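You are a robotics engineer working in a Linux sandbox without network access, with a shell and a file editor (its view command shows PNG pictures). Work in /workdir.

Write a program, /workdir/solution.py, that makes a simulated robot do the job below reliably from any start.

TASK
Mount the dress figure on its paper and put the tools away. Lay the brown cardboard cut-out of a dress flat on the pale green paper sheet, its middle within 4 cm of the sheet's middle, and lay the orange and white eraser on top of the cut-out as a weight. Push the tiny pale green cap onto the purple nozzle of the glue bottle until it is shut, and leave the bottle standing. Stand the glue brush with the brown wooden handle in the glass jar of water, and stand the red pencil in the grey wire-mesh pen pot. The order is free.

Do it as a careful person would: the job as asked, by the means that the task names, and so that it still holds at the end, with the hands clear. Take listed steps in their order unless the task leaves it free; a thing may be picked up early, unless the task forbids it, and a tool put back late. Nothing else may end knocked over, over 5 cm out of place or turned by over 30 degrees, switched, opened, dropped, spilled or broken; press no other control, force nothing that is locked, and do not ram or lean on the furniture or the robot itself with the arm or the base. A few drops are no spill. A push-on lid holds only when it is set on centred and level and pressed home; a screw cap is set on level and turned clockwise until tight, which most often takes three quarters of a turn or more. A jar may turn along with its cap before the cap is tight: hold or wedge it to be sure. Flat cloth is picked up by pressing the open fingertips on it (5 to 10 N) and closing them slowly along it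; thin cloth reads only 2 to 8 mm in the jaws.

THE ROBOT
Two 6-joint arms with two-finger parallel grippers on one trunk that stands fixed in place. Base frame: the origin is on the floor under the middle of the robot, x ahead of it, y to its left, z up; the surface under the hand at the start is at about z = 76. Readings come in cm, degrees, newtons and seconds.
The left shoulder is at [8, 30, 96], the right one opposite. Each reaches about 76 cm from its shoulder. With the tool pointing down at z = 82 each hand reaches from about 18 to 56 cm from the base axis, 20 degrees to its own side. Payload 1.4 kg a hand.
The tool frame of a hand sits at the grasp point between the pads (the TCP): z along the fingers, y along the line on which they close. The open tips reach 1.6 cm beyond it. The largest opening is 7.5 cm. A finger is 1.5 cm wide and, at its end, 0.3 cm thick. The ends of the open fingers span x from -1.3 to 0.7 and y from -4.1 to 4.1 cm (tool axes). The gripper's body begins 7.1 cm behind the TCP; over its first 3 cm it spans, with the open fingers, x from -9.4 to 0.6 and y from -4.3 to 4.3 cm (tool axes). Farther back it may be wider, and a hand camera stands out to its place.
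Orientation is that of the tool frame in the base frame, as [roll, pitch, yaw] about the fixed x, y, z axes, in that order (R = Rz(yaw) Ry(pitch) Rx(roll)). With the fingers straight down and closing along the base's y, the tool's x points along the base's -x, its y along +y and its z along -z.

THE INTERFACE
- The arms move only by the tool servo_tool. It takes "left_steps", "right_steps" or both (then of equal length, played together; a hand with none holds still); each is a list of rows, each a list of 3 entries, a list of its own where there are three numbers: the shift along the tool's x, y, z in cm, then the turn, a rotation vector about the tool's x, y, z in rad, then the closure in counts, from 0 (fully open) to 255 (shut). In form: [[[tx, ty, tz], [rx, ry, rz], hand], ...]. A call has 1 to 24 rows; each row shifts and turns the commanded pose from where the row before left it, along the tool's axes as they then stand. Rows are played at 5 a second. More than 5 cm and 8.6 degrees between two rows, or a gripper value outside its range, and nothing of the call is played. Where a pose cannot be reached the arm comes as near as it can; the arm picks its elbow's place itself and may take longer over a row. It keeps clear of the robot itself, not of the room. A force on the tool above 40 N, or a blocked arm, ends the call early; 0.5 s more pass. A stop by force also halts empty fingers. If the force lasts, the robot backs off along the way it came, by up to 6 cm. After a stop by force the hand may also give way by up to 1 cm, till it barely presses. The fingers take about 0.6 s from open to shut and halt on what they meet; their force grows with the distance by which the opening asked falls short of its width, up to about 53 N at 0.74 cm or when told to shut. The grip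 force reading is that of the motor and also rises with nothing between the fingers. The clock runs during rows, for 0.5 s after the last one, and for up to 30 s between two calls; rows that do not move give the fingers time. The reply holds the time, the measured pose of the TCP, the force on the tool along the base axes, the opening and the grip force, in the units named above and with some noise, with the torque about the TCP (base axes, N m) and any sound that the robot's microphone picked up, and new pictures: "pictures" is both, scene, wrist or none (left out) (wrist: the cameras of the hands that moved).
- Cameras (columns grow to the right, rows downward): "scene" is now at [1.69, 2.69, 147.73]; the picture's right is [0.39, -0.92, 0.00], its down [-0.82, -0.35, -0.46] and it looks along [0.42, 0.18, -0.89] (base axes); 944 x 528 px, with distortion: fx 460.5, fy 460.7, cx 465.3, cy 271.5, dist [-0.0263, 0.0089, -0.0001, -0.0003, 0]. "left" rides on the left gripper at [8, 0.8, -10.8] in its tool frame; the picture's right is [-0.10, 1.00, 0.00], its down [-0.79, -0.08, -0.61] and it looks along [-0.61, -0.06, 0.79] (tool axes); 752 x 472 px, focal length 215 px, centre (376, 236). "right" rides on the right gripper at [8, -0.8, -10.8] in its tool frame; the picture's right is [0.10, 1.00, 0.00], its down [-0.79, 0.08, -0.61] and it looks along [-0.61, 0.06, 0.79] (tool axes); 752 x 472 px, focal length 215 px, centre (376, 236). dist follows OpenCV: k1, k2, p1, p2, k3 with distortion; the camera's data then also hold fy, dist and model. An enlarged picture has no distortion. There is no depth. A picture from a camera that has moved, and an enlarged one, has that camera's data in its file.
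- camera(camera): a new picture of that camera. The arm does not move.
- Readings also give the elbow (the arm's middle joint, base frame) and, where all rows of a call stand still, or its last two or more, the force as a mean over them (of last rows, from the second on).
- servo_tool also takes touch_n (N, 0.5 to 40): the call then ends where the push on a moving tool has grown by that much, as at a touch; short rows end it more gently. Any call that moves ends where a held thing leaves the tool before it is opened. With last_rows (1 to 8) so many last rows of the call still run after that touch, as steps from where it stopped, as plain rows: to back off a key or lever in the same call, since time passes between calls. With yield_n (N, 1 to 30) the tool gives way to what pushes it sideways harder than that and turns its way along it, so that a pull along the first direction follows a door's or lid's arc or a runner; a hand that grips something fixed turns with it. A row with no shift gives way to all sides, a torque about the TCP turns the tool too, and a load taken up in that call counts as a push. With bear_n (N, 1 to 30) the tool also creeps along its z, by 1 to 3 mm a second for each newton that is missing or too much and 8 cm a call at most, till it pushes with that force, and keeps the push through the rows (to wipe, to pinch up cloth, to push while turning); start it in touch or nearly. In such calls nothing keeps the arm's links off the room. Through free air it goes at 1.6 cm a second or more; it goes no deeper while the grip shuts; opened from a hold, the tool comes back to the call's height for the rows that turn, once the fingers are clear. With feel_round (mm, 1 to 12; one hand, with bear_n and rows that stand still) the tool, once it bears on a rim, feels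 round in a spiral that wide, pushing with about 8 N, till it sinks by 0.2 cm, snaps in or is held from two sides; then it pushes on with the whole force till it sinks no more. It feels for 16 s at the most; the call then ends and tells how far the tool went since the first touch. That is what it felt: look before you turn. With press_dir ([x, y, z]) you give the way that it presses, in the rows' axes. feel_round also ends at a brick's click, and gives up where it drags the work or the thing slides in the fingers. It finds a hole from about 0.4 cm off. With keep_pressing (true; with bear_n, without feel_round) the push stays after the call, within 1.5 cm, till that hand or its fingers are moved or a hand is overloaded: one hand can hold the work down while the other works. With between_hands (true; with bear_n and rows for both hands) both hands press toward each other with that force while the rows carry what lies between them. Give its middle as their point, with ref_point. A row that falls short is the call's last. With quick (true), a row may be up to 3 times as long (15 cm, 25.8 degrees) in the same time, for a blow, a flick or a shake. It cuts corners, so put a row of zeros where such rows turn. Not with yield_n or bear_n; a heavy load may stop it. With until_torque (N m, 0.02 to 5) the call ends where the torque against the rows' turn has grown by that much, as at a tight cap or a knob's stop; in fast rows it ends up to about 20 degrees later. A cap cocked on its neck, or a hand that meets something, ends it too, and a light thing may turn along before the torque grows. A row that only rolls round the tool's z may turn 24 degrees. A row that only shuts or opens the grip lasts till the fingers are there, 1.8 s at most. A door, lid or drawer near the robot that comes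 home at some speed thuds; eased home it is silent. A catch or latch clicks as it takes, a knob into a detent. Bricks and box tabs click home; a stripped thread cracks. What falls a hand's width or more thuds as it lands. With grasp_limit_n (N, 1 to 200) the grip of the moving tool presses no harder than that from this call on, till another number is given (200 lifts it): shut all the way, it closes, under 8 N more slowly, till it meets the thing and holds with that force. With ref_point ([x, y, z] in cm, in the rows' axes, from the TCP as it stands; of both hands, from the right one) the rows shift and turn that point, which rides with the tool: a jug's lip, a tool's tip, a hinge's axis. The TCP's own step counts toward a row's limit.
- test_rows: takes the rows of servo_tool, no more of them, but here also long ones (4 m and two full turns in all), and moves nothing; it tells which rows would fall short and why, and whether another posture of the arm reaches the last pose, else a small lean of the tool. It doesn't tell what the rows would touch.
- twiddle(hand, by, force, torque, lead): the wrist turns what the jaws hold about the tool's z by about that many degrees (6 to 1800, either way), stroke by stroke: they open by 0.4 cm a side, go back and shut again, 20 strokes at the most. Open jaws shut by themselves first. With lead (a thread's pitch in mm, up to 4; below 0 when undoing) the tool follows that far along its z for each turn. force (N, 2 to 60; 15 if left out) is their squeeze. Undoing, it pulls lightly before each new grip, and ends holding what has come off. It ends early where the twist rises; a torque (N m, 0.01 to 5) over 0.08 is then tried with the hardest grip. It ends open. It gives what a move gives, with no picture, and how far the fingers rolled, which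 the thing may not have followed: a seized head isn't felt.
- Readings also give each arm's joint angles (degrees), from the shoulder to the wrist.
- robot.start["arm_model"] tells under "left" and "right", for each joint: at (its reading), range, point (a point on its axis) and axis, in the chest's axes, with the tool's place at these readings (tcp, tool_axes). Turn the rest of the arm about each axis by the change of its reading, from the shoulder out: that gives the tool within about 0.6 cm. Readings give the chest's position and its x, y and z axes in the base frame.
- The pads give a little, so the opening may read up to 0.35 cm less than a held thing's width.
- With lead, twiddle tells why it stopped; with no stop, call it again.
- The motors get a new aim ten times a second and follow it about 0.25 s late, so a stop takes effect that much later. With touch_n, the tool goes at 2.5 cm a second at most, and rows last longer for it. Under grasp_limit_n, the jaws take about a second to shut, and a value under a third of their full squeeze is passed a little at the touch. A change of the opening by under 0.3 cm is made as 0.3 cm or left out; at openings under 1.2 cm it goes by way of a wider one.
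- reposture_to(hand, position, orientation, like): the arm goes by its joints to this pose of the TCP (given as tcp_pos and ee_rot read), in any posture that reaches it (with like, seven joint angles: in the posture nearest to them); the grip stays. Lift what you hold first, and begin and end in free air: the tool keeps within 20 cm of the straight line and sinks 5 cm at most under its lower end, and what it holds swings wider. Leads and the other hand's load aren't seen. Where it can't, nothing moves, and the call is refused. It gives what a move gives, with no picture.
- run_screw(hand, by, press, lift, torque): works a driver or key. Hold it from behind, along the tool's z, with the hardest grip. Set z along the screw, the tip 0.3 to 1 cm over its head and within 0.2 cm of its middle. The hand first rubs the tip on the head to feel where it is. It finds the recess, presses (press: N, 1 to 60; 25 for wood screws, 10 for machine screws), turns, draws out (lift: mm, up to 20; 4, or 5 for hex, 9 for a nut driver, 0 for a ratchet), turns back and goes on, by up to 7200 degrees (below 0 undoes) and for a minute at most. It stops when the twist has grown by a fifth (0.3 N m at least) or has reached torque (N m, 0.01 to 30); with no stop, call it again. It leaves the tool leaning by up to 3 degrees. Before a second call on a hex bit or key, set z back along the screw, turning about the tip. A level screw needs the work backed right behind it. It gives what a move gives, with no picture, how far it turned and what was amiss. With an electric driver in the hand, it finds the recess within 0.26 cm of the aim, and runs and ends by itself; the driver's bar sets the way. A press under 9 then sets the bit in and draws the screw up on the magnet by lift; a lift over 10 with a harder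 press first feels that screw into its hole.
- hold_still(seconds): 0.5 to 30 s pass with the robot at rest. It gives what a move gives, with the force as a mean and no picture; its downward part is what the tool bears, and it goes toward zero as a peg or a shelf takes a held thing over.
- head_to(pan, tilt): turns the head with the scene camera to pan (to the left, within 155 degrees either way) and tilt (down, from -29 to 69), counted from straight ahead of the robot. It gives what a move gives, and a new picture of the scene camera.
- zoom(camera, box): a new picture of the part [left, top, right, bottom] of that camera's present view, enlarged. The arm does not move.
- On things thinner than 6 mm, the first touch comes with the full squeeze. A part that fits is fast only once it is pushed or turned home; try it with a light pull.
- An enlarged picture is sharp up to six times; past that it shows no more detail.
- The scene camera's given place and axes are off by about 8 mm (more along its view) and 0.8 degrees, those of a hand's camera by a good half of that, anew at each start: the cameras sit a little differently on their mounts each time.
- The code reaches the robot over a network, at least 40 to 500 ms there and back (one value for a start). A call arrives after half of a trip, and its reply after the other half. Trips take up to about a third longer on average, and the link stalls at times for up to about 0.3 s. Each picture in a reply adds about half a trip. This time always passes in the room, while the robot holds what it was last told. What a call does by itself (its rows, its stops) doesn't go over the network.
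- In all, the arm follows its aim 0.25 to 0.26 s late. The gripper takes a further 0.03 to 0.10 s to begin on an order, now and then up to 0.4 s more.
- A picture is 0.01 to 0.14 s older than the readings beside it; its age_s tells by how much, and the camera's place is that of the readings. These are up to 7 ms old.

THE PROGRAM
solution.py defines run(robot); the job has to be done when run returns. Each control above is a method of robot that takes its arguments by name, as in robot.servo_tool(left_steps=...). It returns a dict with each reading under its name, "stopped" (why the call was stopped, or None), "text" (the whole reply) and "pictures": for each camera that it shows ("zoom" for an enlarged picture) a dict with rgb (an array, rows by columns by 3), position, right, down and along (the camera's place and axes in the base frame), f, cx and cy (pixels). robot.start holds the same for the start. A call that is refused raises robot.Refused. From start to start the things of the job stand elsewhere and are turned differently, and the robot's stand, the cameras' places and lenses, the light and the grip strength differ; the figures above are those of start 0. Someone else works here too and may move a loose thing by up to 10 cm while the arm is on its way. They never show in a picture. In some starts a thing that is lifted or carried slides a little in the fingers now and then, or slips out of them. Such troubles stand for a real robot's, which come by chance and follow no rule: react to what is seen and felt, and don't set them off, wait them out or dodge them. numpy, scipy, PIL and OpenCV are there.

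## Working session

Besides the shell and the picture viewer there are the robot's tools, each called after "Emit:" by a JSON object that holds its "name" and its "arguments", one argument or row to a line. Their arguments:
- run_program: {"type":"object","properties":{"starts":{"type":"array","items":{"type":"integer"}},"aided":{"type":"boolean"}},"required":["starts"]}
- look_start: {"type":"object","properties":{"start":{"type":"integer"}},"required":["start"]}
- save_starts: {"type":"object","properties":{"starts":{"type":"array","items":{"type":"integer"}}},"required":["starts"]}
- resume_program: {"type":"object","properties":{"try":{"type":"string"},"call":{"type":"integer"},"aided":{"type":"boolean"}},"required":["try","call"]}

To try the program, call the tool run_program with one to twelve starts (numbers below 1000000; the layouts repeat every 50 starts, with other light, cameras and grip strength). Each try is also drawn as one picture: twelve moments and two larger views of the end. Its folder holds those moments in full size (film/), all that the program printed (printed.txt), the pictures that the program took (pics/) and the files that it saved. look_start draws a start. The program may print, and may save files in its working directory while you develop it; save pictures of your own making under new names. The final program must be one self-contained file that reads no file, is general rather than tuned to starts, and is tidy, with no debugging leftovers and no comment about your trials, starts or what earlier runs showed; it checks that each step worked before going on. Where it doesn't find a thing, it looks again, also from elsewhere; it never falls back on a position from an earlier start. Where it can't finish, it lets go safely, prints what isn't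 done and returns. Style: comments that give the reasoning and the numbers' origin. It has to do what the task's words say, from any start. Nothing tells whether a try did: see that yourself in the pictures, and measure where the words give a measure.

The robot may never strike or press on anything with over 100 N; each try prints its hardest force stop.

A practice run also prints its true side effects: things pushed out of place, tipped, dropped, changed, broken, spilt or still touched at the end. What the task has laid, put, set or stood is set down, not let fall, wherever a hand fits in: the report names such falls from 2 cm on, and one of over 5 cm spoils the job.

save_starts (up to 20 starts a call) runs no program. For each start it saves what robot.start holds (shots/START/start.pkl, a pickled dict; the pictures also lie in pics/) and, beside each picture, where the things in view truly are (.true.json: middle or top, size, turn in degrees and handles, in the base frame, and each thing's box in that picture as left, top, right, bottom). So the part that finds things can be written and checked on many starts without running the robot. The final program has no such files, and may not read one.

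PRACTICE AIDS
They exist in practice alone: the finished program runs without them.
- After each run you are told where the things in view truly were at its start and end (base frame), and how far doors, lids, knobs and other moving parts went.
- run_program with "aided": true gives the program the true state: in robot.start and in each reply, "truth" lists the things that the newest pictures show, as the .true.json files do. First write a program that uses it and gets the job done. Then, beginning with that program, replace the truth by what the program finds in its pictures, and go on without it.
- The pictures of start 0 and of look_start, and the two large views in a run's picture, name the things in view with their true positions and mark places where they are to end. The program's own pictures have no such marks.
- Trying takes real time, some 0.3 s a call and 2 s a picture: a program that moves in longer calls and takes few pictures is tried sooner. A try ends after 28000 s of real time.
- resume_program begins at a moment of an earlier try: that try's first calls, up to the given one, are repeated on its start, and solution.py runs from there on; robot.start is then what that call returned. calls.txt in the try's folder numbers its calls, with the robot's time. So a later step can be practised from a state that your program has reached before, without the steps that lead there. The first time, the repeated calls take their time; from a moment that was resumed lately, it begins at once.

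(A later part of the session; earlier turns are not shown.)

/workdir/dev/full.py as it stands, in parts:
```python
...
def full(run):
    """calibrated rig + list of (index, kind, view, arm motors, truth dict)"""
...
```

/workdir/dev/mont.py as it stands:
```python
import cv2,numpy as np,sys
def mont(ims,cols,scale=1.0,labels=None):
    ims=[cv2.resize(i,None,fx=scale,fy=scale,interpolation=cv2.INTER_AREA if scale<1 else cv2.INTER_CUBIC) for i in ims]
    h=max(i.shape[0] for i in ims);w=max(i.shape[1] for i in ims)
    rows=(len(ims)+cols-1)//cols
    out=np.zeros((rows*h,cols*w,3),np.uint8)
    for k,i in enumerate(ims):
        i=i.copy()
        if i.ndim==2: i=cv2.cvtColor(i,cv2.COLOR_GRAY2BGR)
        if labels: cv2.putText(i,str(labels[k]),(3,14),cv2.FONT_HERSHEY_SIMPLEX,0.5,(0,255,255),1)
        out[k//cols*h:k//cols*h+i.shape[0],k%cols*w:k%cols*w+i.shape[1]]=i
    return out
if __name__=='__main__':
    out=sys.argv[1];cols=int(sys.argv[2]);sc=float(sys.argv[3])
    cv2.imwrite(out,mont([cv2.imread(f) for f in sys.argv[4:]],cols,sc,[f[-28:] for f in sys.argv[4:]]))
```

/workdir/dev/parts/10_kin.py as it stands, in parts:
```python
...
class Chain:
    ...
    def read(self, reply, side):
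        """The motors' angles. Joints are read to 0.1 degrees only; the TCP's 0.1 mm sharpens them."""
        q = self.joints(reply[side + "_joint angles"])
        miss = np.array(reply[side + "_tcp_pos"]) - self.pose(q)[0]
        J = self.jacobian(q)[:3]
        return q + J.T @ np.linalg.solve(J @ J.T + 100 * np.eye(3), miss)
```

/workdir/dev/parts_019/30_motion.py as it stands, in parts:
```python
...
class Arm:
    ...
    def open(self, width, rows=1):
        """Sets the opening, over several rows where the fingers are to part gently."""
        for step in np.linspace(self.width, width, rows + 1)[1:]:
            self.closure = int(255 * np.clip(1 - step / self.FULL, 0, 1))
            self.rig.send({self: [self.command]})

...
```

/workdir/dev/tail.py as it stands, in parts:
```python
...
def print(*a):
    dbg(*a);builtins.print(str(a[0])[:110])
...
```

View /workdir/runs/022_start27/film.png

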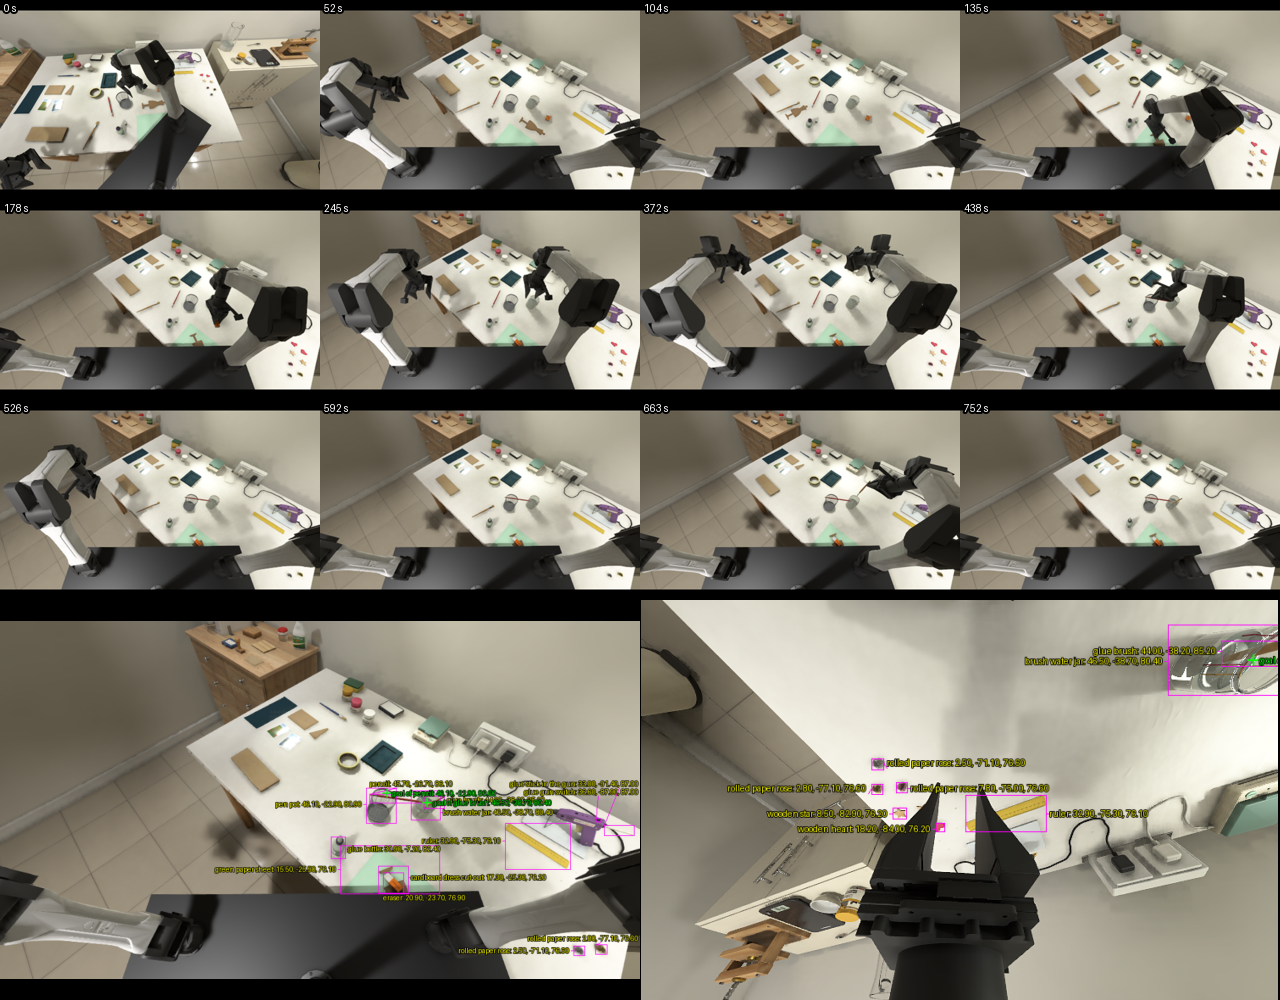

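```bash
cd /workdir; cat dev/track.py dev/calls.py dev/full.py dev/replay.py; python3 dev/calls.py 022_start27 200 228 pencil
```

```text
# usage: track.py RUN a b [name]: command (tracked from rows) vs motors
exec(open('/workdir/dev/full.py').read())
def track(run):
    rig,views,log=full(run);cmd={};out={}
    for a in rig.arms: cmd[a.side]=a.nominal.pose(a.nominal.read(log[0][2],a.side))
    for i,(n,k,r) in enumerate(log):
        if 'left_tcp_pos' not in r or i==0: continue
        for a in rig.arms:
            s=a.side;p,R=cmd[s];m=a.nominal.read(r,s)
            for t,w,_ in k.get(s+'_steps',[]): p,R=p+R@t,R@rot(w)
            if n=='reposture_to' and k['hand']==s: p,R=np.array(k['position']),Rotation.from_euler('xyz',k['orientation'],degrees=True).as_matrix()
            if r['stopped']: p,R=a.nominal.pose(m)
            cmd[s]=p,R
            if s+'_steps' in k or k.get('hand')==s: out[i]=(a,m,a.nominal.solve(p,R),r,len(k.get(s+'_steps',[])))
    return rig,views,log,out
if __name__=='__main__':
    np.set_printoptions(precision=2,floatmode='fixed',sign=' ')
    rig,views,log,out=track(sys.argv[1])
    for i in range(int(sys.argv[2]),int(sys.argv[3])+1):
        if i not in out: continue
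        a,m,c,r,n=out[i];t=[x['centre'] for x in r.get('truth',[]) if sys.argv[4:] and x['name'].endswith(sys.argv[4])]
        print(i,a.side[0],n,np.degrees(m).round().astype(int),'lead',np.degrees(c-m),'p',a.chain.pose(m+a.offset)[0],r[a.side+'_wrist_force'],*t,r.get('heard',''))
import pickle,sys,numpy as np,glob
run=glob.glob(f'/workdir/runs/{sys.argv[1]}*')[0];log=pickle.load(open(run+'/log.pkl','rb'));a,b=int(sys.argv[2]),int(sys.argv[3]);nm=sys.argv[4:] 
for i in range(a,min(b+1,len(log))):
    n,k,r=log[i]
    if 'clock' not in r: print(i,n);continue
    s='left' if 'left_steps' in k or k.get('camera')=='left' else 'right'
    t=[(x['centre'],x.get('yaw'),x.get('tilt')) for x in r.get('truth',[]) if any(m==x['name'][-len(m):] for m in nm)]
    print(i,n[:5],s[0],len(k.get(s+'_steps',[])),r['clock'],r[s+'_tcp_pos'],r[s+'_ee_rot'],'F',r[s+'_wrist_force'],'w',r[s+'_width'],r[s+'_gripper_force'],t,(r.get('stopped') or '')[:40],r.get('heard',''))
exec(open('/workdir/dev/t_plan.py').read().split("if __name__")[0])
from mont import mont
import os
def full(run):
    """calibrated rig + list of (index, kind, view, arm motors, truth dict)"""
    run=glob.glob(f'/workdir/runs/{run}*')[0];log=pickle.load(open(run+'/log.pkl','rb'))
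    rig=Rig(Fake(log[0][2]));hand=[];out=[];cal=False
    for i,(n,k,r) in enumerate(log[1:],1):
        if 'left_tcp_pos' in r: rig.note(r)
        P=r.get('pictures',{});T={t['name']:t for t in r.get('truth',[])}
        for c,pic in P.items():
            cam=k['camera'] if c=='zoom' else c;arm={a.side:a for a in rig.arms}.get(cam)
            v=rig.view(pic,arm,out[-1][2].white if c=="zoom" else None)
            if not cal and arm: hand.append(v)
            if not cal and not arm:
                rig.calibration.set_reference(v,camera_pose(pic));rig.calibration.fit(hand);cal=True
            out.append((i,('z' if c=='zoom' else '')+cam,v,[a.motors for a in rig.arms],T))
    return rig,out,log
def overlay(v,shape,p,R,im=None,col=(0,255,255)):
    im=v.rgb[...,::-1].copy() if im is None else im
    if not shape.flat:
        side=unit(np.cross(v.p-p,R[:,0]))*np.copysign(1,(v.p-p)@R[:,0]);R=np.stack([R[:,0],side,np.cross(R[:,0],side)],-1)
    for e in shape.edges:
        for q in v.project(p+e.points@R.T): cv2.circle(im,(int(q[0]*8),int(q[1]*8)),14,col,-1,cv2.LINE_AA,3)
    return im
def crop(im,c,h,size=300):
    M=np.array([[size/2/h,0,size/2-c[0]*size/2/h],[0,size/2/h,size/2-c[1]*size/2/h]]);return cv2.warpAffine(im,M,(size,size),flags=cv2.INTER_CUBIC)
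import glob,pickle,json,time,sys
for f in sorted(glob.glob('/workdir/dev/parts/*.py')): exec(compile(open(f).read(),f,'exec'))
np.set_printoptions(suppress=True,precision=2,linewidth=200)
class Fake:
    def __init__(s,start): s.start=start
def load(run):
    log=pickle.load(open(f'/workdir/runs/{run}/log.pkl','rb'))
    rig=Rig(Fake(log[0][2]));hand=[];zooms=[];tiles=[];scene=None
    for n,k,r in log[1:]:
        if 'left_tcp_pos' in r: rig.note(r)
        P=r.get('pictures',{})
        for a in rig.arms:
            if a.side in P: hand.append(rig.view(P[a.side],a))
            if n=='zoom' and k['camera']==a.side: zooms.append(rig.view(P["zoom"],a))
        if 'scene' in P: scene=rig.view(P['scene']);given=camera_pose(P['scene'])
        if n=='zoom' and k['camera']=='scene': tiles.append(rig.view(P['zoom']))
    rig.calibration.set_reference(scene,given)
    return rig,scene,hand,zooms,tiles
200 camera
201 servo r 4 394.8 [49.08, -11.96, 79.76] [-179.8, 21.5, 154.7] F [2.7, 2.8, 1.1] w 3.22 0.0 [([53.1, -14.5, 76.4], -27.0, 0)]  
202 servo r 8 397.0 [49.03, -11.96, 77.91] [-179.7, 21.8, 154.8] F [0.3, 0.8, 4.9] w 3.22 0.1 [([53.1, -14.5, 76.4], -27.0, 0)]  
203 servo r 4 398.4 [48.97, -11.94, 77.92] [-179.7, 21.7, 154.8] F [-2.2, -0.3, 3.8] w 3.22 0.2 [([53.1, -14.5, 76.4], -27.0, 0)]  
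204 servo r 4 400.6 [48.97, -11.95, 77.92] [-179.7, 21.6, 154.8] F [-0.5, -1.4, 4.1] w 0.56 33.5 [([53.2, -14.3, 76.4], -27.0, 18)]  
205 servo r 5 402.3 [48.76, -12.25, 81.93] [-179.1, 21.3, 155.3] F [2.3, 0.9, -3.1] w 0.56 32.4 [([52.9, -14.5, 80.2], -27.0, 17)]  
206 servo r 22 407.5 [45.55, -20.35, 99.21] [-146.2, 8.2, -143.1] F [0.9, 0.2, 1.4] w 0.56 32.9 [([49.8, -19.5, 97.0], 24.0, 17)]  
207 servo r 22 412.5 [46.88, -23.89, 102.57] [178.8, -52.7, -58.3] F [1.2, -1.0, 0.3] w 0.56 32.8 [([46.8, -24.3, 97.3], 120.0, 73)]  
208 servo r 3 413.7 [46.93, -23.91, 103.15] [179.3, -52.2, -59.1] F [-1.2, -2.0, -2.4] w 0.56 32.7 [([46.8, -24.2, 97.9], 119.0, 72)]  
209 camera
210 camera
211 servo r 19 418.6 [46.05, -31.81, 106.9] [-147.0, 9.2, -135.6] F [0.6, 0.0, -2.3] w 0.56 32.6 [([50.0, -30.0, 104.7], 33.0, 13)]  
212 servo r 19 423.2 [46.18, -29.06, 107.88] [157.1, 22.8, 141.2] F [3.0, 1.2, 2.7] w 0.56 32.6 [([50.3, -31.1, 106.7], -32.0, 42)]  
213 servo r 18 427.4 [45.96, -22.83, 99.71] [178.4, -22.7, 82.2] F [-1.6, 0.7, 0.3] w 0.56 32.8 [([45.7, -25.4, 95.6], -100.0, 47)]  
214 camera
215 camera
216 camera
217 servo r 12 431.0 [45.91, -22.68, 95.21] [178.4, -23.0, 82.1] F [-0.9, -0.4, 0.0] w 0.56 32.1 [([45.6, -25.4, 91.1], -101.0, 48)]  
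218 servo r 9 433.4 [46.05, -22.63, 89.52] [177.4, -23.2, 82.5] F [0.8, -0.1, 4.5] w 0.56 32.6 [([45.7, -26.1, 86.6], -100.0, 33)]  
219 servo r 7 435.4 [46.22, -22.62, 88.32] [177.4, -23.6, 82.5] F [-0.4, 0.2, 3.5] w 0.56 33.5 [([45.8, -26.3, 86.3], -101.0, 22)]  
220 servo r 4 436.8 [46.09, -22.97, 87.9] [177.8, -22.4, 82.1] F [0.8, -0.1, 2.2] w 0.56 33.6 [([45.7, -26.6, 86.2], -100.0, 21)]  
221 servo r 4 438.2 [45.98, -22.96, 87.99] [178.1, -22.9, 82.3] F [-4.0, 0.9, 0.0] w 0.56 33.6 [([45.5, -26.6, 86.3], -100.0, 21)]  
222 camera
223 servo r 1 439.8 [45.98, -22.91, 88.02] [178.1, -22.9, 82.4] F [-0.3, -0.3, -0.6] w 1.85 0.2 [([45.7, -26.7, 86.1], -100.0, 9)]  
224 servo r 1 440.6 [45.98, -22.91, 88.02] [178.1, -22.9, 82.4] F [-1.3, 0.2, -0.2] w 3.16 0.2 [([45.7, -26.7, 86.1], -100.0, 9)]  
225 servo r 6 442.4 [45.64, -24.55, 92.4] [178.6, -22.8, 82.1] F [-0.2, 1.2, -1.6] w 3.16 0.0 [([45.7, -26.7, 86.1], -100.0, 9)]  
226 servo r 17 446.6 [14.02, -59.83, 99.09] [-179.9, 0.0, 105.0] F [1.7, -1.4, -2.1] w 3.16 0.1 [([45.7, -26.7, 86.1], -100.0, 9)]  
227 camera
228 servo l 15 450.5 [40.36, 29.96, 96.49] [179.7, 2.0, 179.7] F [-4.0, -0.3, -1.2] w 7.5 0.1 [([45.7, -26.7, 86.1], -100.0, 9)]  
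```

```bash
cd /workdir; cut -c1-260 runs/022_start29/debug.txt | head -120
```

```text
21    spot bottle 11 True 0.72/0.53 [37.05 -8.08 76.  ] ([37.8, -8.1, 82.4], -159.0, 0)
21    spot pot 11 True 0.75/0.68 [ 42.35 -36.28  76.  ] ([43.7, -36.1, 80.9], 39.0, 0)
21    spot jar 11 True 0.53/0.47 [ 30.72 -26.7   76.  ] ([32.0, -26.7, 80.4], -57.0, 0)
21    spot sheet 11 True 0.38/0.36 [ 11.   -21.69  76.  ] ([12.0, -21.9, 76.2], None, None)
21    spot cut-out 11 True 0.74/0.67 [ 20.6  -42.91  76.  ] ([21.9, -42.9, 76.2], -147.0, 0)
21    spot eraser 11 True 0.80/0.65 [ 39.6  -48.33  76.6 ] ([40.4, -49.0, 76.6], -130.0, 0)
21    spot pencil 11 True 0.99/0.95 [38.56  2.97 76.4 ] ([39.7, 2.6, 76.4], 120.0, 0)
21    spot brush 11 True 0.93/0.81 [58.91  1.   76.6 ] ([59.8, 1.2, 76.6], 61.0, 1)
21    spot cap 11 True 0.88/0.74 [29.45 -9.26 76.  ] 0.68/0.53 [ 75.82 -28.53  76.75] ([30.4, -9.2, 77.1], -135.0, 0)
21    spot sheet 11 True 0.37/0.36 [ 11.03 -21.56  76.  ] ([12.0, -21.9, 76.2], None, None)
21  plan MountFigure cut-out 24.3 right
21  plan SetAside cut-out 5.7 right
24    spot cut-out hand True 0.88/0.86 [ 20.34 -43.29  76.  ] ([21.9, -42.9, 76.2], -147.0, 0)
24   measure cut-out True
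29 lifted cut-out r tilt10 w3.04 bel [ 20.44 -43.44  77.35] true ([22.0, -42.9, 77.4], -147.0, 1) tgt None
31 over cut-out r tilt10 w3.04 bel [ 54.15 -24.03  80.1 ] true ([55.3, -23.8, 80.4], 1.0, 0) tgt None
42    spot cut-out 1 True 0.88/0.82 [ 53.85 -23.93  76.  ] ([55.2, -23.9, 76.2], 1.0, 0)
42  plan MountFigure cut-out 5.3 right
42  plan SetAside cut-out 5.4 right
45    spot cut-out hand True 0.79/0.80 [ 53.96 -24.    76.  ] ([55.2, -23.9, 76.2], 1.0, 0)
45   measure cut-out True
52 lifted cut-out r tilt10 w1.22 bel [ 53.82 -23.75  80.36] true ([55.0, -23.7, 80.3], 1.0, 1) tgt (array([ 11.03, -21.56,  76.  ]), ([12.0, -21.9, 76.2], None, None))
56    remains sheet nan
56   measure sheet False
57 Looking again: stopped in row 8 (right hand): the held thing left the tool; the commanded pose is now the measured one
84    spot cut-out 11 True 0.60/0.55 [ 16.44 -24.31  76.  ] ([17.9, -24.3, 76.3], 131.0, 1)
84  plan MountFigure cut-out 6.1 right
84  plan SetAside cut-out 6.8 right
87    spot cut-out hand True 0.67/0.66 [ 16.25 -24.16  76.  ] ([17.9, -24.3, 76.3], 131.0, 1)
87   measure cut-out True
93 lifted cut-out r tilt10 w1.19 bel [ 16.38 -24.16  77.11] true ([18.9, -23.4, 79.3], 131.0, 1) tgt (array([ 11.03, -21.56,  76.  ]), ([13.0, -22.1, 76.7], None, None))
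96    remains sheet nan
96   measure sheet False
99 Looking again: stopped in row 20 (right hand): the force on the tool passed its limit at 43 N (the readings are from after the stop); the commanded pose is now the measured one
103 over cut-out r tilt10 w1.19 bel [ 41.68 -20.1   79.54] true ([44.3, -20.6, 81.8], 61.0, 2) tgt None
115    spot sheet 1 True 0.37/0.36 [ 13.88 -22.28  76.  ] ([15.5, -22.8, 76.4], None, None)
115    spot cut-out 1 True 0.92/0.86 [ 42.31 -20.33  76.  ] ([43.7, -20.3, 76.2], 60.0, 0)
115  plan MountFigure cut-out 7.8 right
115  plan SetAside cut-out 8.0 right
118    spot cut-out hand True 0.78/0.78 [ 42.16 -20.29  76.  ] ([43.7, -20.3, 76.2], 60.0, 0)
118   measure cut-out True
124 lifted cut-out r tilt10 w1.22 bel [ 41.93 -20.18  80.44] true ([43.5, -20.2, 80.4], 60.0, 1) tgt (array([ 13.88, -22.28,  76.  ]), ([15.5, -22.8, 76.4], None, None))
124 Looking again: there is no clear way
127 over cut-out r tilt9 w1.22 bel [50.08 -7.86 80.13] true ([51.2, -8.1, 80.3], 1.0, 0) tgt None
136    spot cut-out 1 True 0.89/0.85 [49.96 -8.   76.  ] ([51.1, -8.0, 76.2], 0.0, 0)
136  plan MountFigure cut-out 7.8 right
136  plan SetAside cut-out 8.0 right
139    spot cut-out hand True 0.80/0.80 [50.04 -8.   76.  ] ([51.1, -8.0, 76.2], 0.0, 0)
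139   measure cut-out True
145 lifted cut-out r tilt10 w1.22 bel [49.85 -8.02 80.27] true ([50.9, -8.0, 80.3], 0.0, 1) tgt (array([ 13.88, -22.28,  76.  ]), ([15.5, -22.8, 76.4], None, None))
145 Looking again: there is no clear way
148 over cut-out r tilt11 w1.22 bel [ 42.09 -20.19  80.03] true ([43.4, -20.0, 80.1], 61.0, 0) tgt None
157    spot cut-out 1 True 0.92/0.87 [ 42.19 -19.89  76.  ] ([43.5, -19.8, 76.2], 61.0, 0)
157  plan MountFigure cut-out 7.8 right
157  plan SetAside cut-out 8.0 right
160    spot cut-out hand True 0.78/0.78 [ 42.   -19.85  76.  ] ([43.5, -19.8, 76.2], 61.0, 0)
160   measure cut-out True
166 lifted cut-out r tilt10 w1.22 bel [ 41.63 -19.69  80.46] true ([43.2, -19.7, 80.4], 61.0, 1) tgt (array([ 13.88, -22.28,  76.  ]), ([15.5, -22.8, 76.4], None, None))
166 Looking again: there is no clear way
169 over cut-out r tilt10 w1.22 bel [49.93 -7.84 79.97] true ([51.0, -8.1, 80.1], 1.0, 0) tgt None
178    spot cut-out 1 True 0.90/0.86 [49.85 -8.07 76.  ] ([51.0, -8.0, 76.2], 1.0, 0)
178  plan MountFigure cut-out 7.8 right
178  plan SetAside cut-out 8.0 right
181    spot cut-out hand True 0.80/0.80 [49.89 -7.96 76.  ] ([51.0, -8.0, 76.2], 1.0, 0)
181   measure cut-out True
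187 lifted cut-out r tilt10 w1.22 bel [49.74 -7.7  80.48] true ([50.8, -7.8, 80.5], 0.0, 1) tgt (array([ 13.88, -22.28,  76.  ]), ([15.5, -22.8, 76.4], None, None))
187 Looking again: there is no clear way
191 over cut-out r tilt10 w1.22 bel [ 41.98 -19.98  79.82] true ([43.4, -19.8, 79.5], 60.0, 2) tgt None
200    spot cut-out 1 True 0.92/0.86 [ 42.27 -19.91  76.  ] ([43.6, -19.9, 76.2], 61.0, 0)
200  plan CapBottle cap 0.0 right
205    spot cap hand True 0.92/0.87 [29.18 -8.98 76.  ] 0.90/0.59 [30.06 -9.73 76.75] ([30.4, -9.2, 77.1], -135.0, 0)
205   measure cap True
209 lifted cap r tilt0 w1.27 bel [29.24 -9.14 80.57] true ([30.4, -9.4, 81.9], -142.0, 3) tgt (array([37.05, -8.08, 76.  ]), ([37.8, -8.1, 82.4], -159.0, 0))
212    spot bottle hand True 0.74/0.69 [36.65 -8.1  76.  ] ([37.8, -8.1, 82.4], -159.0, 0)
212   measure bottle True
212 over cap r tilt0 w1.27 bel [37.06 -8.13 90.2 ] true ([38.0, -8.0, 91.5], -142.0, 3) tgt (array([36.65, -8.1 , 76.  ]), ([37.8, -8.1, 82.4], -159.0, 0))
224    spot bottle 1 True 0.58/0.41 [36.82 -8.19 76.  ] ([37.8, -8.1, 82.4], -159.0, 0)
224  plan StandIn pencil 0.5 right
228    spot pencil hand True 0.85/0.84 [38.25  3.38 76.4 ] ([39.7, 2.6, 76.4], 120.0, 0)
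228   measure pencil True
234 lifted pencil r tilt0 w0.61 bel [38.28  2.94 80.65] true ([39.6, 2.5, 80.5], 121.0, 2) tgt (array([ 42.35, -36.28,  76.  ]), ([43.7, -36.1, 80.9], 39.0, 0))
240    remains pot 0.9
240   measure pot True
240 over pencil r tilt72 w0.55 bel [ 42.66 -37.4   97.29] true ([44.0, -36.8, 96.7], -80.0, 73) tgt (array([ 42.35, -36.28,  76.  ]), ([43.7, -36.1, 80.9], 39.0, 0))
247    remains pot 1.12
252    spot pencil 1 True 0.94/0.87 [ 42.3  -37.86  84.19] ([43.8, -37.6, 83.6], -83.0, 55)
252  plan StandIn brush 0.4 right
256    spot brush hand True 0.86/0.78 [58.94  1.22 76.6 ] ([59.8, 1.2, 76.6], 61.0, 1)
256   measure brush True
261 lifted brush r tilt30 w0.58 bel [58.76  1.23 80.95] true ([59.7, 1.3, 80.7], 61.0, 5) tgt (array([ 30.72, -26.7 ,  76.  ]), ([32.1, -26.6, 80.4], -57.0, 0))
266    remains jar 0.98
266   measure jar True
266 over brush r tilt42 w0.58 bel [ 30.94 -25.22  96.67] true ([32.3, -25.1, 96.6], -98.0, 73) tgt (array([ 30.72, -26.7 ,  76.  ]), ([32.1, -26.6, 80.4], -57.0, 0))
274    remains jar 0.98
279    spot brush 1 True 0.79/0.63 [ 31.77 -24.16  84.66] ([32.4, -24.6, 84.3], -99.0, 58)
279 Not done: lay the cut-out on the sheet; lay the eraser on the cut-out
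```

```bash
cd /workdir; cat dev/mont.py; cat > /tmp/a.py <<'E'
exec(open('/workdir/dev/full.py').read())
rig,views,log=full('022_start27')
ims=[]
for i,k,v,m,T in views:
    if i in (209,210,334,335):
        im=v.rgb[...,::-1].copy();ims.append(cv2.resize(im,(752,472)))
        print(i,k,T.get('pencil'),T.get('glue brush'))
cv2.imwrite('/tmp/a.png',np.vstack([np.hstack(ims[:2]),np.hstack(ims[2:])]))
E
python3 /tmp/a.py; python3 dev/calls.py 022_start27 330 350 brush
```

```text
import cv2,numpy as np,sys
def mont(ims,cols,scale=1.0,labels=None):
    ims=[cv2.resize(i,None,fx=scale,fy=scale,interpolation=cv2.INTER_AREA if scale<1 else cv2.INTER_CUBIC) for i in ims]
    h=max(i.shape[0] for i in ims);w=max(i.shape[1] for i in ims)
    rows=(len(ims)+cols-1)//cols
    out=np.zeros((rows*h,cols*w,3),np.uint8)
    for k,i in enumerate(ims):
        i=i.copy()
        if i.ndim==2: i=cv2.cvtColor(i,cv2.COLOR_GRAY2BGR)
        if labels: cv2.putText(i,str(labels[k]),(3,14),cv2.FONT_HERSHEY_SIMPLEX,0.5,(0,255,255),1)
        out[k//cols*h:k//cols*h+i.shape[0],k%cols*w:k%cols*w+i.shape[1]]=i
    return out
if __name__=='__main__':
    out=sys.argv[1];cols=int(sys.argv[2]);sc=float(sys.argv[3])
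    cv2.imwrite(out,mont([cv2.imread(f) for f in sys.argv[4:]],cols,sc,[f[-28:] for f in sys.argv[4:]]))
209 right {'name': 'pencil', 'centre': [46.8, -24.2, 97.9], 'size': [17.2, 0.8, 0.8], 'yaw': 119.0, 'tilt': 72, 'foot_top_z': [89.6, 106.2]} {'name': 'glue brush', 'centre': [45.4, 6.5, 76.6], 'size': [18.4, 1.9, 1.0], 'yaw': -63.0, 'tilt': 1, 'foot_top_z': [75.8, 77.3]}
210 scene {'name': 'pencil', 'centre': [46.8, -24.2, 97.9], 'size': [17.2, 0.8, 0.8], 'yaw': 119.0, 'tilt': 72, 'foot_top_z': [89.6, 106.2]} {'name': 'glue brush', 'centre': [45.4, 6.5, 76.6], 'size': [18.4, 1.9, 1.0], 'yaw': -63.0, 'tilt': 1, 'foot_top_z': [75.8, 77.3]}
334 right {'name': 'pencil', 'centre': [45.7, -26.7, 86.1], 'size': [17.2, 0.8, 0.8], 'yaw': -100.0, 'tilt': 9, 'foot_top_z': [85.6, 86.6]} {'name': 'glue brush', 'centre': [50.2, -34.4, 96.5], 'size': [18.4, 1.9, 1.0], 'yaw': 49.0, 'tilt': 119, 'foot_top_z': [88.1, 104.9]}
335 scene {'name': 'pencil', 'centre': [45.7, -26.7, 86.1], 'size': [17.2, 0.8, 0.8], 'yaw': -100.0, 'tilt': 9, 'foot_top_z': [85.6, 86.6]} {'name': 'glue brush', 'centre': [50.2, -34.4, 96.5], 'size': [18.4, 1.9, 1.0], 'yaw': 49.0, 'tilt': 119, 'foot_top_z': [88.1, 104.9]}
330 servo r 4 647.7 [39.11, 0.53, 77.95] [179.1, 20.5, 121.9] F [-0.7, 0.8, 5.2] w 0.62 50.7 [([41.9, -4.3, 76.5], -59.0, 10)]  
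331 servo r 6 649.5 [39.23, 0.35, 81.85] [179.4, 20.9, 121.9] F [0.6, 0.8, -0.6] w 0.62 50.5 [([42.0, -4.4, 80.3], -59.0, 9)]  
332 servo r 16 653.6 [48.82, -12.25, 100.98] [161.2, -11.5, 94.9] F [-1.8, -0.2, -1.6] w 0.59 32.3 [([50.7, -12.5, 94.5], -25.0, 80)]  
333 servo r 16 657.4 [47.46, -37.14, 101.57] [175.6, -51.2, 54.2] F [-2.3, 2.9, 0.2] w 0.59 32.8 [([50.2, -34.4, 96.5], 49.0, 119)]  
334 camera
335 camera
336 servo r 15 661.6 [43.06, -37.4, 103.54] [161.8, -23.3, 58.6] F [2.8, -1.6, 2.2] w 0.59 32.6 [([45.1, -37.8, 97.4], -31.0, 90)]  
337 servo r 3 662.8 [43.22, -37.45, 103.45] [161.3, -23.3, 58.8] F [0.2, -1.5, 1.2] w 0.59 32.0 [([45.2, -37.9, 97.3], -31.0, 90)]  
338 camera
339 camera
340 camera
341 servo r 12 666.4 [43.15, -37.39, 98.97] [161.4, -23.2, 58.7] F [0.4, -2.2, 2.8] w 0.59 32.6 [([45.2, -37.8, 92.8], -31.0, 90)]  
342 servo r 9 668.8 [43.15, -37.28, 93.46] [161.4, -23.2, 58.7] F [2.6, -1.9, 1.1] w 0.59 32.1 [([45.2, -37.7, 87.3], -31.0, 90)]  
343 servo r 5 670.4 [43.19, -37.33, 92.26] [161.5, -23.2, 58.6] F [-1.5, -0.6, 2.3] w 0.59 32.3 [([45.3, -37.7, 86.1], -31.0, 90)]  
344 servo r 3 671.6 [43.18, -37.33, 91.74] [161.5, -23.2, 58.6] F [-0.4, 0.5, 1.6] w 0.59 32.9 [([45.3, -37.7, 85.7], -31.0, 90)]  
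345 servo r 3 672.8 [43.25, -37.36, 91.55] [161.7, -23.2, 58.6] F [-1.5, 1.2, 1.7] w 0.59 32.8 [([45.3, -37.7, 85.5], -31.0, 90)]  
346 servo r 4 674.2 [43.38, -37.31, 91.49] [161.0, -23.6, 59.0] F [-0.8, -0.1, 5.0] w 0.59 33.0 [([45.5, -37.7, 85.4], -33.0, 90)]  
347 servo r 4 675.6 [43.37, -37.34, 91.6] [161.1, -23.5, 59.0] F [1.4, -1.2, -2.2] w 0.59 32.4 [([45.4, -37.7, 85.4], -33.0, 89)]  
348 camera
349 servo r 1 676.8 [43.34, -37.38, 91.55] [161.2, -23.3, 58.8] F [-0.4, 0.3, -1.7] w 1.88 0.0 [([45.1, -37.6, 85.4], -33.0, 89)]  
350 servo r 1 677.8 [43.31, -37.4, 91.63] [161.4, -23.3, 58.8] F [-1.2, 0.5, -0.6] w 3.19 0.0 [([44.8, -37.4, 85.3], -33.0, 89)]  
```

View /tmp/a.png

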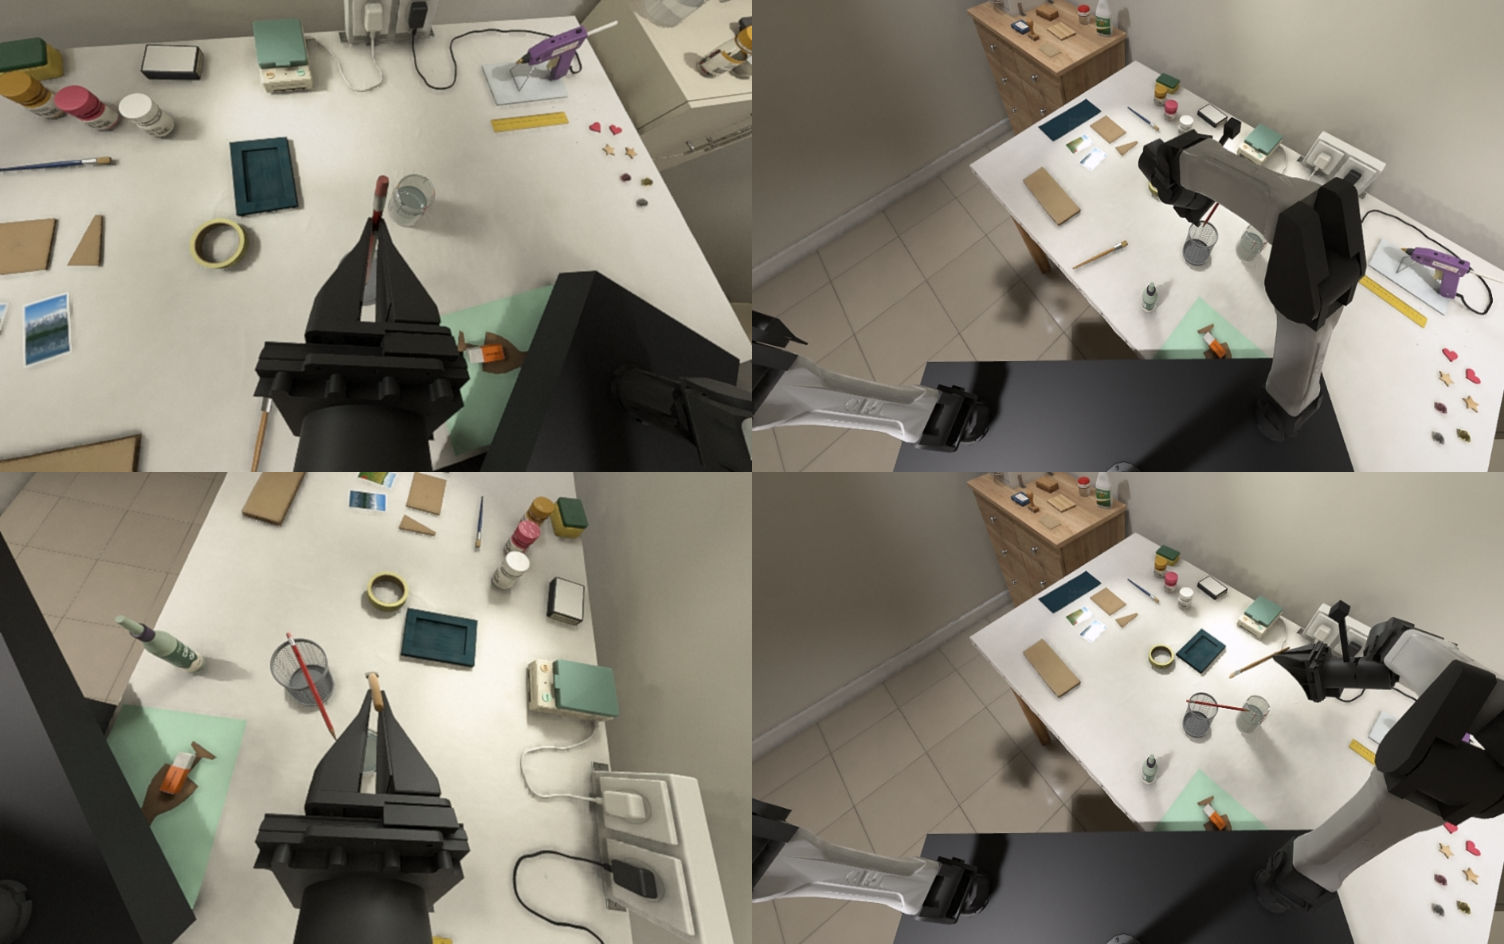

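```bash
cd /workdir; grep -H "SLID" runs/*/debug.txt | cut -c1-150; grep -H -E "spot (pencil|brush) [0-9]+ .* 8[3-6]\.[0-9]+ ?\]" runs/*/debug.txt | cut -c1-150; python3 dev/calls.py 022_start29 50 60 cut-out sheet;  python3 dev/calls.py 022_start29 86 100 cut-out sheet
```

```text
runs/022_start27/debug.txt:210   SLID pencil [ 4.32 -0.01 -0.6 ] [-0. 36.  0.]
runs/022_start27/debug.txt:335   SLID brush [2.36 0.   3.98] [-0. 45.  0.]
runs/016_start150/debug.txt:353    spot pencil 1 5 0.71 True [75.82 16.23 76.4 ] ([69.6, 15.0, 83.4], 161.0, 58)
runs/016_start150/debug.txt:386    spot brush 1 5 0.7 False [70.79 -4.08 76.6 ] ([59.8, -2.2, 84.3], 150.0, 58)
runs/016_start150/debug.txt:404    spot brush 11 5 0.54 True [59.9  -2.75 84.6 ] ([59.8, -2.2, 84.3], 150.0, 58)
runs/016_start153/debug.txt:257    spot pencil 1 5 0.89 True [46.67 -1.6  83.68] ([48.1, -2.9, 83.5], 81.0, 63)
runs/016_start153/debug.txt:427    spot brush 1 5 0.76 True [58.05 -1.68 84.21] ([59.6, -2.0, 84.3], 124.0, 58)
runs/016_start169/debug.txt:170    spot pencil 1 5 0.92 True [83.74 10.42 76.4 ] ([72.2, 9.7, 83.5], 156.0, 62)
runs/016_start169/debug.txt:203    spot brush 1 5 0.65 False [69.78  0.65 76.6 ] ([61.2, 0.8, 85.6], -53.0, 90)
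runs/016_start169/debug.txt:221    spot brush 11 5 0.52 False [ 83.94 -35.53  76.6 ] ([61.2, 0.8, 85.6], -53.0, 90)
runs/016_start169/debug.txt:221    spot brush 11 32 0.58 False [ 84.44 -34.44  76.6 ] ([61.2, 0.8, 85.6], -53.0, 90)
runs/016_start169/debug.txt:239    spot brush 11 5 0.53 False [ 84.84 -35.84  76.6 ] ([61.2, 0.8, 85.6], -53.0, 90)
runs/016_start169/debug.txt:239    spot brush 11 32 0.59 False [ 87.28 -35.25  76.6 ] ([61.2, 0.8, 85.6], -53.0, 90)
runs/016_start180/debug.txt:259    spot pencil 1 5 0.75 True [66.62  4.67 83.62] ([67.9, 4.4, 83.5], 63.0, 106)
runs/016_start180/debug.txt:431    spot brush 1 5 0.68 True [53.56 -2.81 84.6 ] ([54.3, -2.7, 84.3], 107.0, 59)
runs/017_start200/debug.txt:251    spot pencil 1 True 0.91/0.83 [67.74 14.62 84.19] ([69.4, 14.7, 83.5], 160.0, 69)
runs/017_start200/debug.txt:284    spot brush 1 True 0.70/0.67 [59.44 -2.39 85.25] ([59.8, -2.2, 84.3], 150.0, 58)
runs/017_start203/debug.txt:173    spot pencil 1 True 0.99/0.93 [47.3  -3.72 84.19] ([47.8, -2.9, 83.5], 79.0, 58)
runs/017_start203/debug.txt:231    spot brush 1 True 0.71/0.65 [59.1  -2.65 85.04] ([59.6, -2.0, 84.3], 114.0, 59)
runs/017_start208/debug.txt:214    spot pencil 1 True 0.75/0.66 [69.85 17.33 84.19] ([70.0, 17.7, 83.5], 131.0, 63)
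runs/017_start208/debug.txt:244    spot brush 1 True 0.70/0.62 [61.04  7.02 84.66] ([59.2, 7.7, 84.3], 111.0, 58)
runs/017_start230/debug.txt:230    spot pencil 1 True 0.77/0.68 [67.6   3.58 83.62] ([68.0, 4.2, 83.6], -118.0, 55)
runs/017_start230/debug.txt:290    spot brush 1 True 0.80/0.71 [52.12 -2.38 84.66] ([54.1, -2.7, 84.3], 109.0, 58)
runs/018_start208/debug.txt:158    spot pencil 1 True 0.64/0.55 [67.64 17.46 84.19] ([69.7, 17.5, 83.5], 136.0, 59)
runs/018_start208/debug.txt:184    spot brush 1 True 0.65/0.60 [59.93  9.32 85.7 ] ([60.5, 9.9, 84.3], -179.0, 58)
runs/018_start269/debug.txt:149    spot pencil 1 True 0.81/0.70 [70.96  9.06 84.19] ([72.2, 9.7, 83.5], 158.0, 63)
runs/018_start269/debug.txt:178    spot brush 1 True 0.73/0.65 [59.06  1.64 84.66] ([60.7, 1.5, 84.3], 123.0, 58)
runs/018_start283/debug.txt:134    spot pencil 1 True 0.98/0.90 [53.07 17.17 84.19] ([52.1, 18.3, 83.5], -76.0, 56)
runs/018_start283/debug.txt:168    spot brush 1 True 0.69/0.65 [61.21 -6.47 85.25] ([61.2, -6.1, 84.3], 180.0, 58)
runs/018_start292/debug.txt:144    spot pencil 1 True 0.87/0.79 [66.25 13.99 84.19] ([67.4, 13.9, 83.5], 142.0, 55)
runs/018_start292/debug.txt:171    spot brush 1 True 0.69/0.61 [51.82  3.89 85.12] ([53.9, 3.3, 85.2], 139.0, 73)
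runs/019_start0/debug.txt:176    spot pencil 1 True 0.82/0.75 [67.1  14.37 84.7 ] ([69.3, 14.4, 83.5], 156.0, 59)
runs/019_start0/debug.txt:203    spot brush 1 True 0.68/0.61 [56.93 -1.46 84.77] ([59.8, -2.2, 84.3], 148.0, 58)
runs/019_start250/debug.txt:134    spot pencil 1 True 0.68/0.60 [65.86 14.53 85.  ] ([69.5, 14.8, 83.4], 160.0, 54)
runs/019_start250/debug.txt:160    spot brush 1 True 0.66/0.61 [56.33 -2.24 85.25] ([59.0, -2.8, 84.3], 144.0, 58)
runs/019_start280/debug.txt:118    spot pencil 1 True 0.77/0.68 [67.8   4.06 83.62] ([68.0, 4.2, 83.6], -118.0, 55)
runs/019_start280/debug.txt:176    spot brush 1 True 0.69/0.65 [53.56 -3.02 85.04] ([54.0, -2.7, 84.3], 107.0, 59)
runs/019_start296/debug.txt:119    spot pencil 1 True 0.79/0.70 [56.53 19.06 83.68] ([56.7, 18.9, 83.5], 107.0, 59)
runs/019_start296/debug.txt:146    spot brush 1 True 0.78/0.71 [46.69 -2.27 84.21] ([47.4, -3.4, 84.3], 90.0, 58)
runs/021_start29/debug.txt:115    spot pencil 1 True 0.95/0.89 [ 42.69 -38.04  83.68] ([43.8, -37.6, 83.6], -84.0, 59)
runs/021_start29/debug.txt:142    spot brush 1 True 0.78/0.61 [ 31.84 -24.16  84.66] ([32.5, -24.7, 84.3], -98.0, 58)
runs/022_start27/debug.txt:227    spot pencil 1 False 0.15/0.12 [ 44.72 -23.44  84.79] ([45.7, -26.7, 86.1], -100.0, 9)
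runs/022_start27/debug.txt:245    spot pencil 11 True 0.40/0.33 [ 46.47 -22.51  84.19] ([45.7, -26.7, 86.1], -100.0, 9)
runs/022_start27/debug.txt:353    spot brush 1 True 0.72/0.59 [ 44.32 -38.35  84.66] ([44.0, -38.2, 85.2], -13.0, 97)
runs/022_start29/debug.txt:252    spot pencil 1 True 0.94/0.87 [ 42.3  -37.86  84.19] ([43.8, -37.6, 83.6], -83.0, 55)
runs/022_start29/debug.txt:279    spot brush 1 True 0.79/0.63 [ 31.77 -24.16  84.66] ([32.4, -24.6, 84.3], -99.0, 58)
50 servo r 4 104.9 [55.21, -30.17, 77.97] [176.1, -10.6, 92.7] F [-1.0, 0.0, 3.3] w 5.04 0.1 [([55.2, -23.9, 76.2], 1.0, 0), ([12.0, -21.9, 76.2], None, None)]  
51 servo r 4 109.1 [55.21, -30.31, 77.97] [176.1, -10.2, 92.7] F [-2.3, 0.8, 3.1] w 1.23 12.6 [([55.2, -23.9, 76.2], 1.0, 0), ([12.0, -21.9, 76.2], None, None)]  
52 servo r 6 110.9 [55.07, -29.92, 82.3] [176.5, -10.8, 92.7] F [-1.0, -0.2, -2.3] w 1.22 12.9 [([55.0, -23.7, 80.3], 1.0, 1), ([12.0, -21.9, 76.2], None, None)]  
53 servo r 21 116.2 [35.71, -21.39, 95.82] [176.1, -3.8, 156.2] F [4.5, 0.1, 0.5] w 1.22 12.9 [([30.4, -19.3, 93.8], 65.0, 4), ([12.0, -21.9, 76.2], None, None)]  
54 servo r 21 121.0 [25.48, -18.21, 93.81] [-179.6, -6.1, -103.7] F [2.2, 0.6, -0.1] w 1.22 13.1 [([24.3, -25.4, 92.2], 165.0, 2), ([12.0, -21.9, 76.2], None, None)]  
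55 servo r 21 125.8 [20.62, -18.5, 78.88] [177.5, -6.1, -157.8] F [0.8, 1.1, -1.0] w 1.22 13.2 [([15.3, -21.9, 77.1], 111.0, 3), ([12.0, -21.9, 76.2], None, None)]  
56 camera
57 servo r 21 129.0 [23.14, -18.97, 78.73] [179.1, -5.3, -126.8] F [-0.1, 0.3, -0.3] w 0.0 15.6 [([17.9, -24.3, 76.3], 131.0, 1), ([12.0, -21.9, 76.2], None, None)] stopped in row 8 (right hand): the held  
58 servo r 4 130.4 [23.14, -18.97, 78.73] [179.1, -5.3, -126.8] F [0.7, -0.4, -0.6] w 0.0 15.6 [([17.9, -24.3, 76.3], 131.0, 1), ([12.0, -21.9, 76.2], None, None)]  
59 servo r 1 131.5 [23.15, -18.99, 78.73] [179.1, -5.3, -126.8] F [-0.8, 0.2, 0.5] w 1.3 0.0 [([17.9, -24.3, 76.3], 131.0, 1), ([12.0, -21.9, 76.2], None, None)]  
60 servo r 1 132.5 [23.15, -18.99, 78.73] [179.1, -5.3, -126.9] F [0.0, -0.2, 1.1] w 2.5 0.0 [([17.9, -24.3, 76.3], 131.0, 1), ([12.0, -21.9, 76.2], None, None)]  
86 servo r 24 184.8 [21.72, -19.08, 81.89] [177.8, -6.7, -137.2] F [0.1, -0.2, 2.0] w 4.99 0.0 [([17.9, -24.3, 76.3], 131.0, 1), ([12.0, -21.9, 76.2], None, None)]  
87 camera
88 servo r 5 186.6 [21.79, -19.33, 79.38] [178.5, -6.8, -138.3] F [-1.4, 0.8, 1.9] w 4.99 0.1 [([17.9, -24.3, 76.3], 131.0, 1), ([12.0, -21.9, 76.2], None, None)]  
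89 servo r 3 187.8 [21.85, -19.08, 79.38] [178.2, -6.3, -138.4] F [1.7, 1.9, -1.3] w 4.99 0.1 [([17.9, -24.3, 76.3], 131.0, 1), ([12.0, -21.9, 76.2], None, None)]  
90 servo r 9 190.3 [21.68, -19.35, 77.47] [178.3, -6.7, -138.2] F [-1.3, 0.1, 6.1] w 4.99 0.3 [([17.9, -24.3, 76.2], 131.0, 0), ([12.0, -21.9, 76.1], None, None)]  
91 servo r 4 191.7 [21.74, -19.27, 77.46] [178.2, -6.7, -138.1] F [0.7, 1.4, 4.1] w 4.99 0.1 [([17.9, -24.3, 76.2], 131.0, 0), ([12.0, -21.9, 76.1], None, None)]  
92 servo r 4 196.0 [21.72, -19.3, 77.47] [178.2, -6.7, -138.1] F [1.5, 1.1, 2.9] w 1.19 15.9 [([18.7, -23.5, 78.5], 131.0, 3), ([13.7, -24.1, 76.8], None, None)]  
93 servo r 4 197.5 [21.87, -19.28, 78.63] [178.6, -6.3, -138.0] F [-1.3, -2.1, -7.3] w 1.19 15.6 [([18.9, -23.4, 79.3], 131.0, 1), ([13.0, -22.1, 76.7], None, None)]  
94 servo r 8 200.1 [20.67, -18.5, 78.86] [177.6, -5.9, -157.0] F [3.8, 2.3, -3.9] w 1.19 15.9 [([17.0, -21.4, 79.4], 112.0, 1), ([11.8, -18.5, 76.7], None, None)]  
95 servo r 3 201.4 [20.25, -18.46, 78.81] [177.7, -5.5, -157.0] F [3.4, 0.8, -2.7] w 1.19 15.4 [([16.5, -21.4, 79.3], 112.0, 1), ([11.4, -18.1, 76.7], None, None)]  
96 camera
97 servo r 21 207.0 [25.73, -18.46, 93.78] [-179.9, -4.7, -109.8] F [-3.6, -2.2, -0.8] w 1.19 15.6 [([24.4, -23.8, 94.4], 159.0, 1), ([15.5, -22.8, 76.4], None, None)]  
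98 servo r 21 211.8 [31.04, -24.56, 95.49] [177.5, -0.8, 149.2] F [3.2, 0.9, 0.4] w 1.19 15.7 [([27.2, -22.6, 95.3], 58.0, 6), ([15.5, -22.8, 76.4], None, None)]  
99 servo r 21 216.4 [28.33, -28.44, 86.37] [173.3, 3.9, 162.6] F [-0.3, -0.1, 4.8] w 1.19 15.5 [([24.1, -27.2, 86.0], 71.0, 10), ([15.5, -22.8, 76.4], None, None)] stopped in row 20 (right hand): the forc 
100 servo r 4 217.9 [28.35, -28.45, 86.36] [173.3, 3.9, 162.7] F [-0.6, -0.2, 4.9] w 1.19 15.5 [([24.1, -27.2, 86.0], 71.0, 10), ([15.5, -22.8, 76.4], None, None)]  
```

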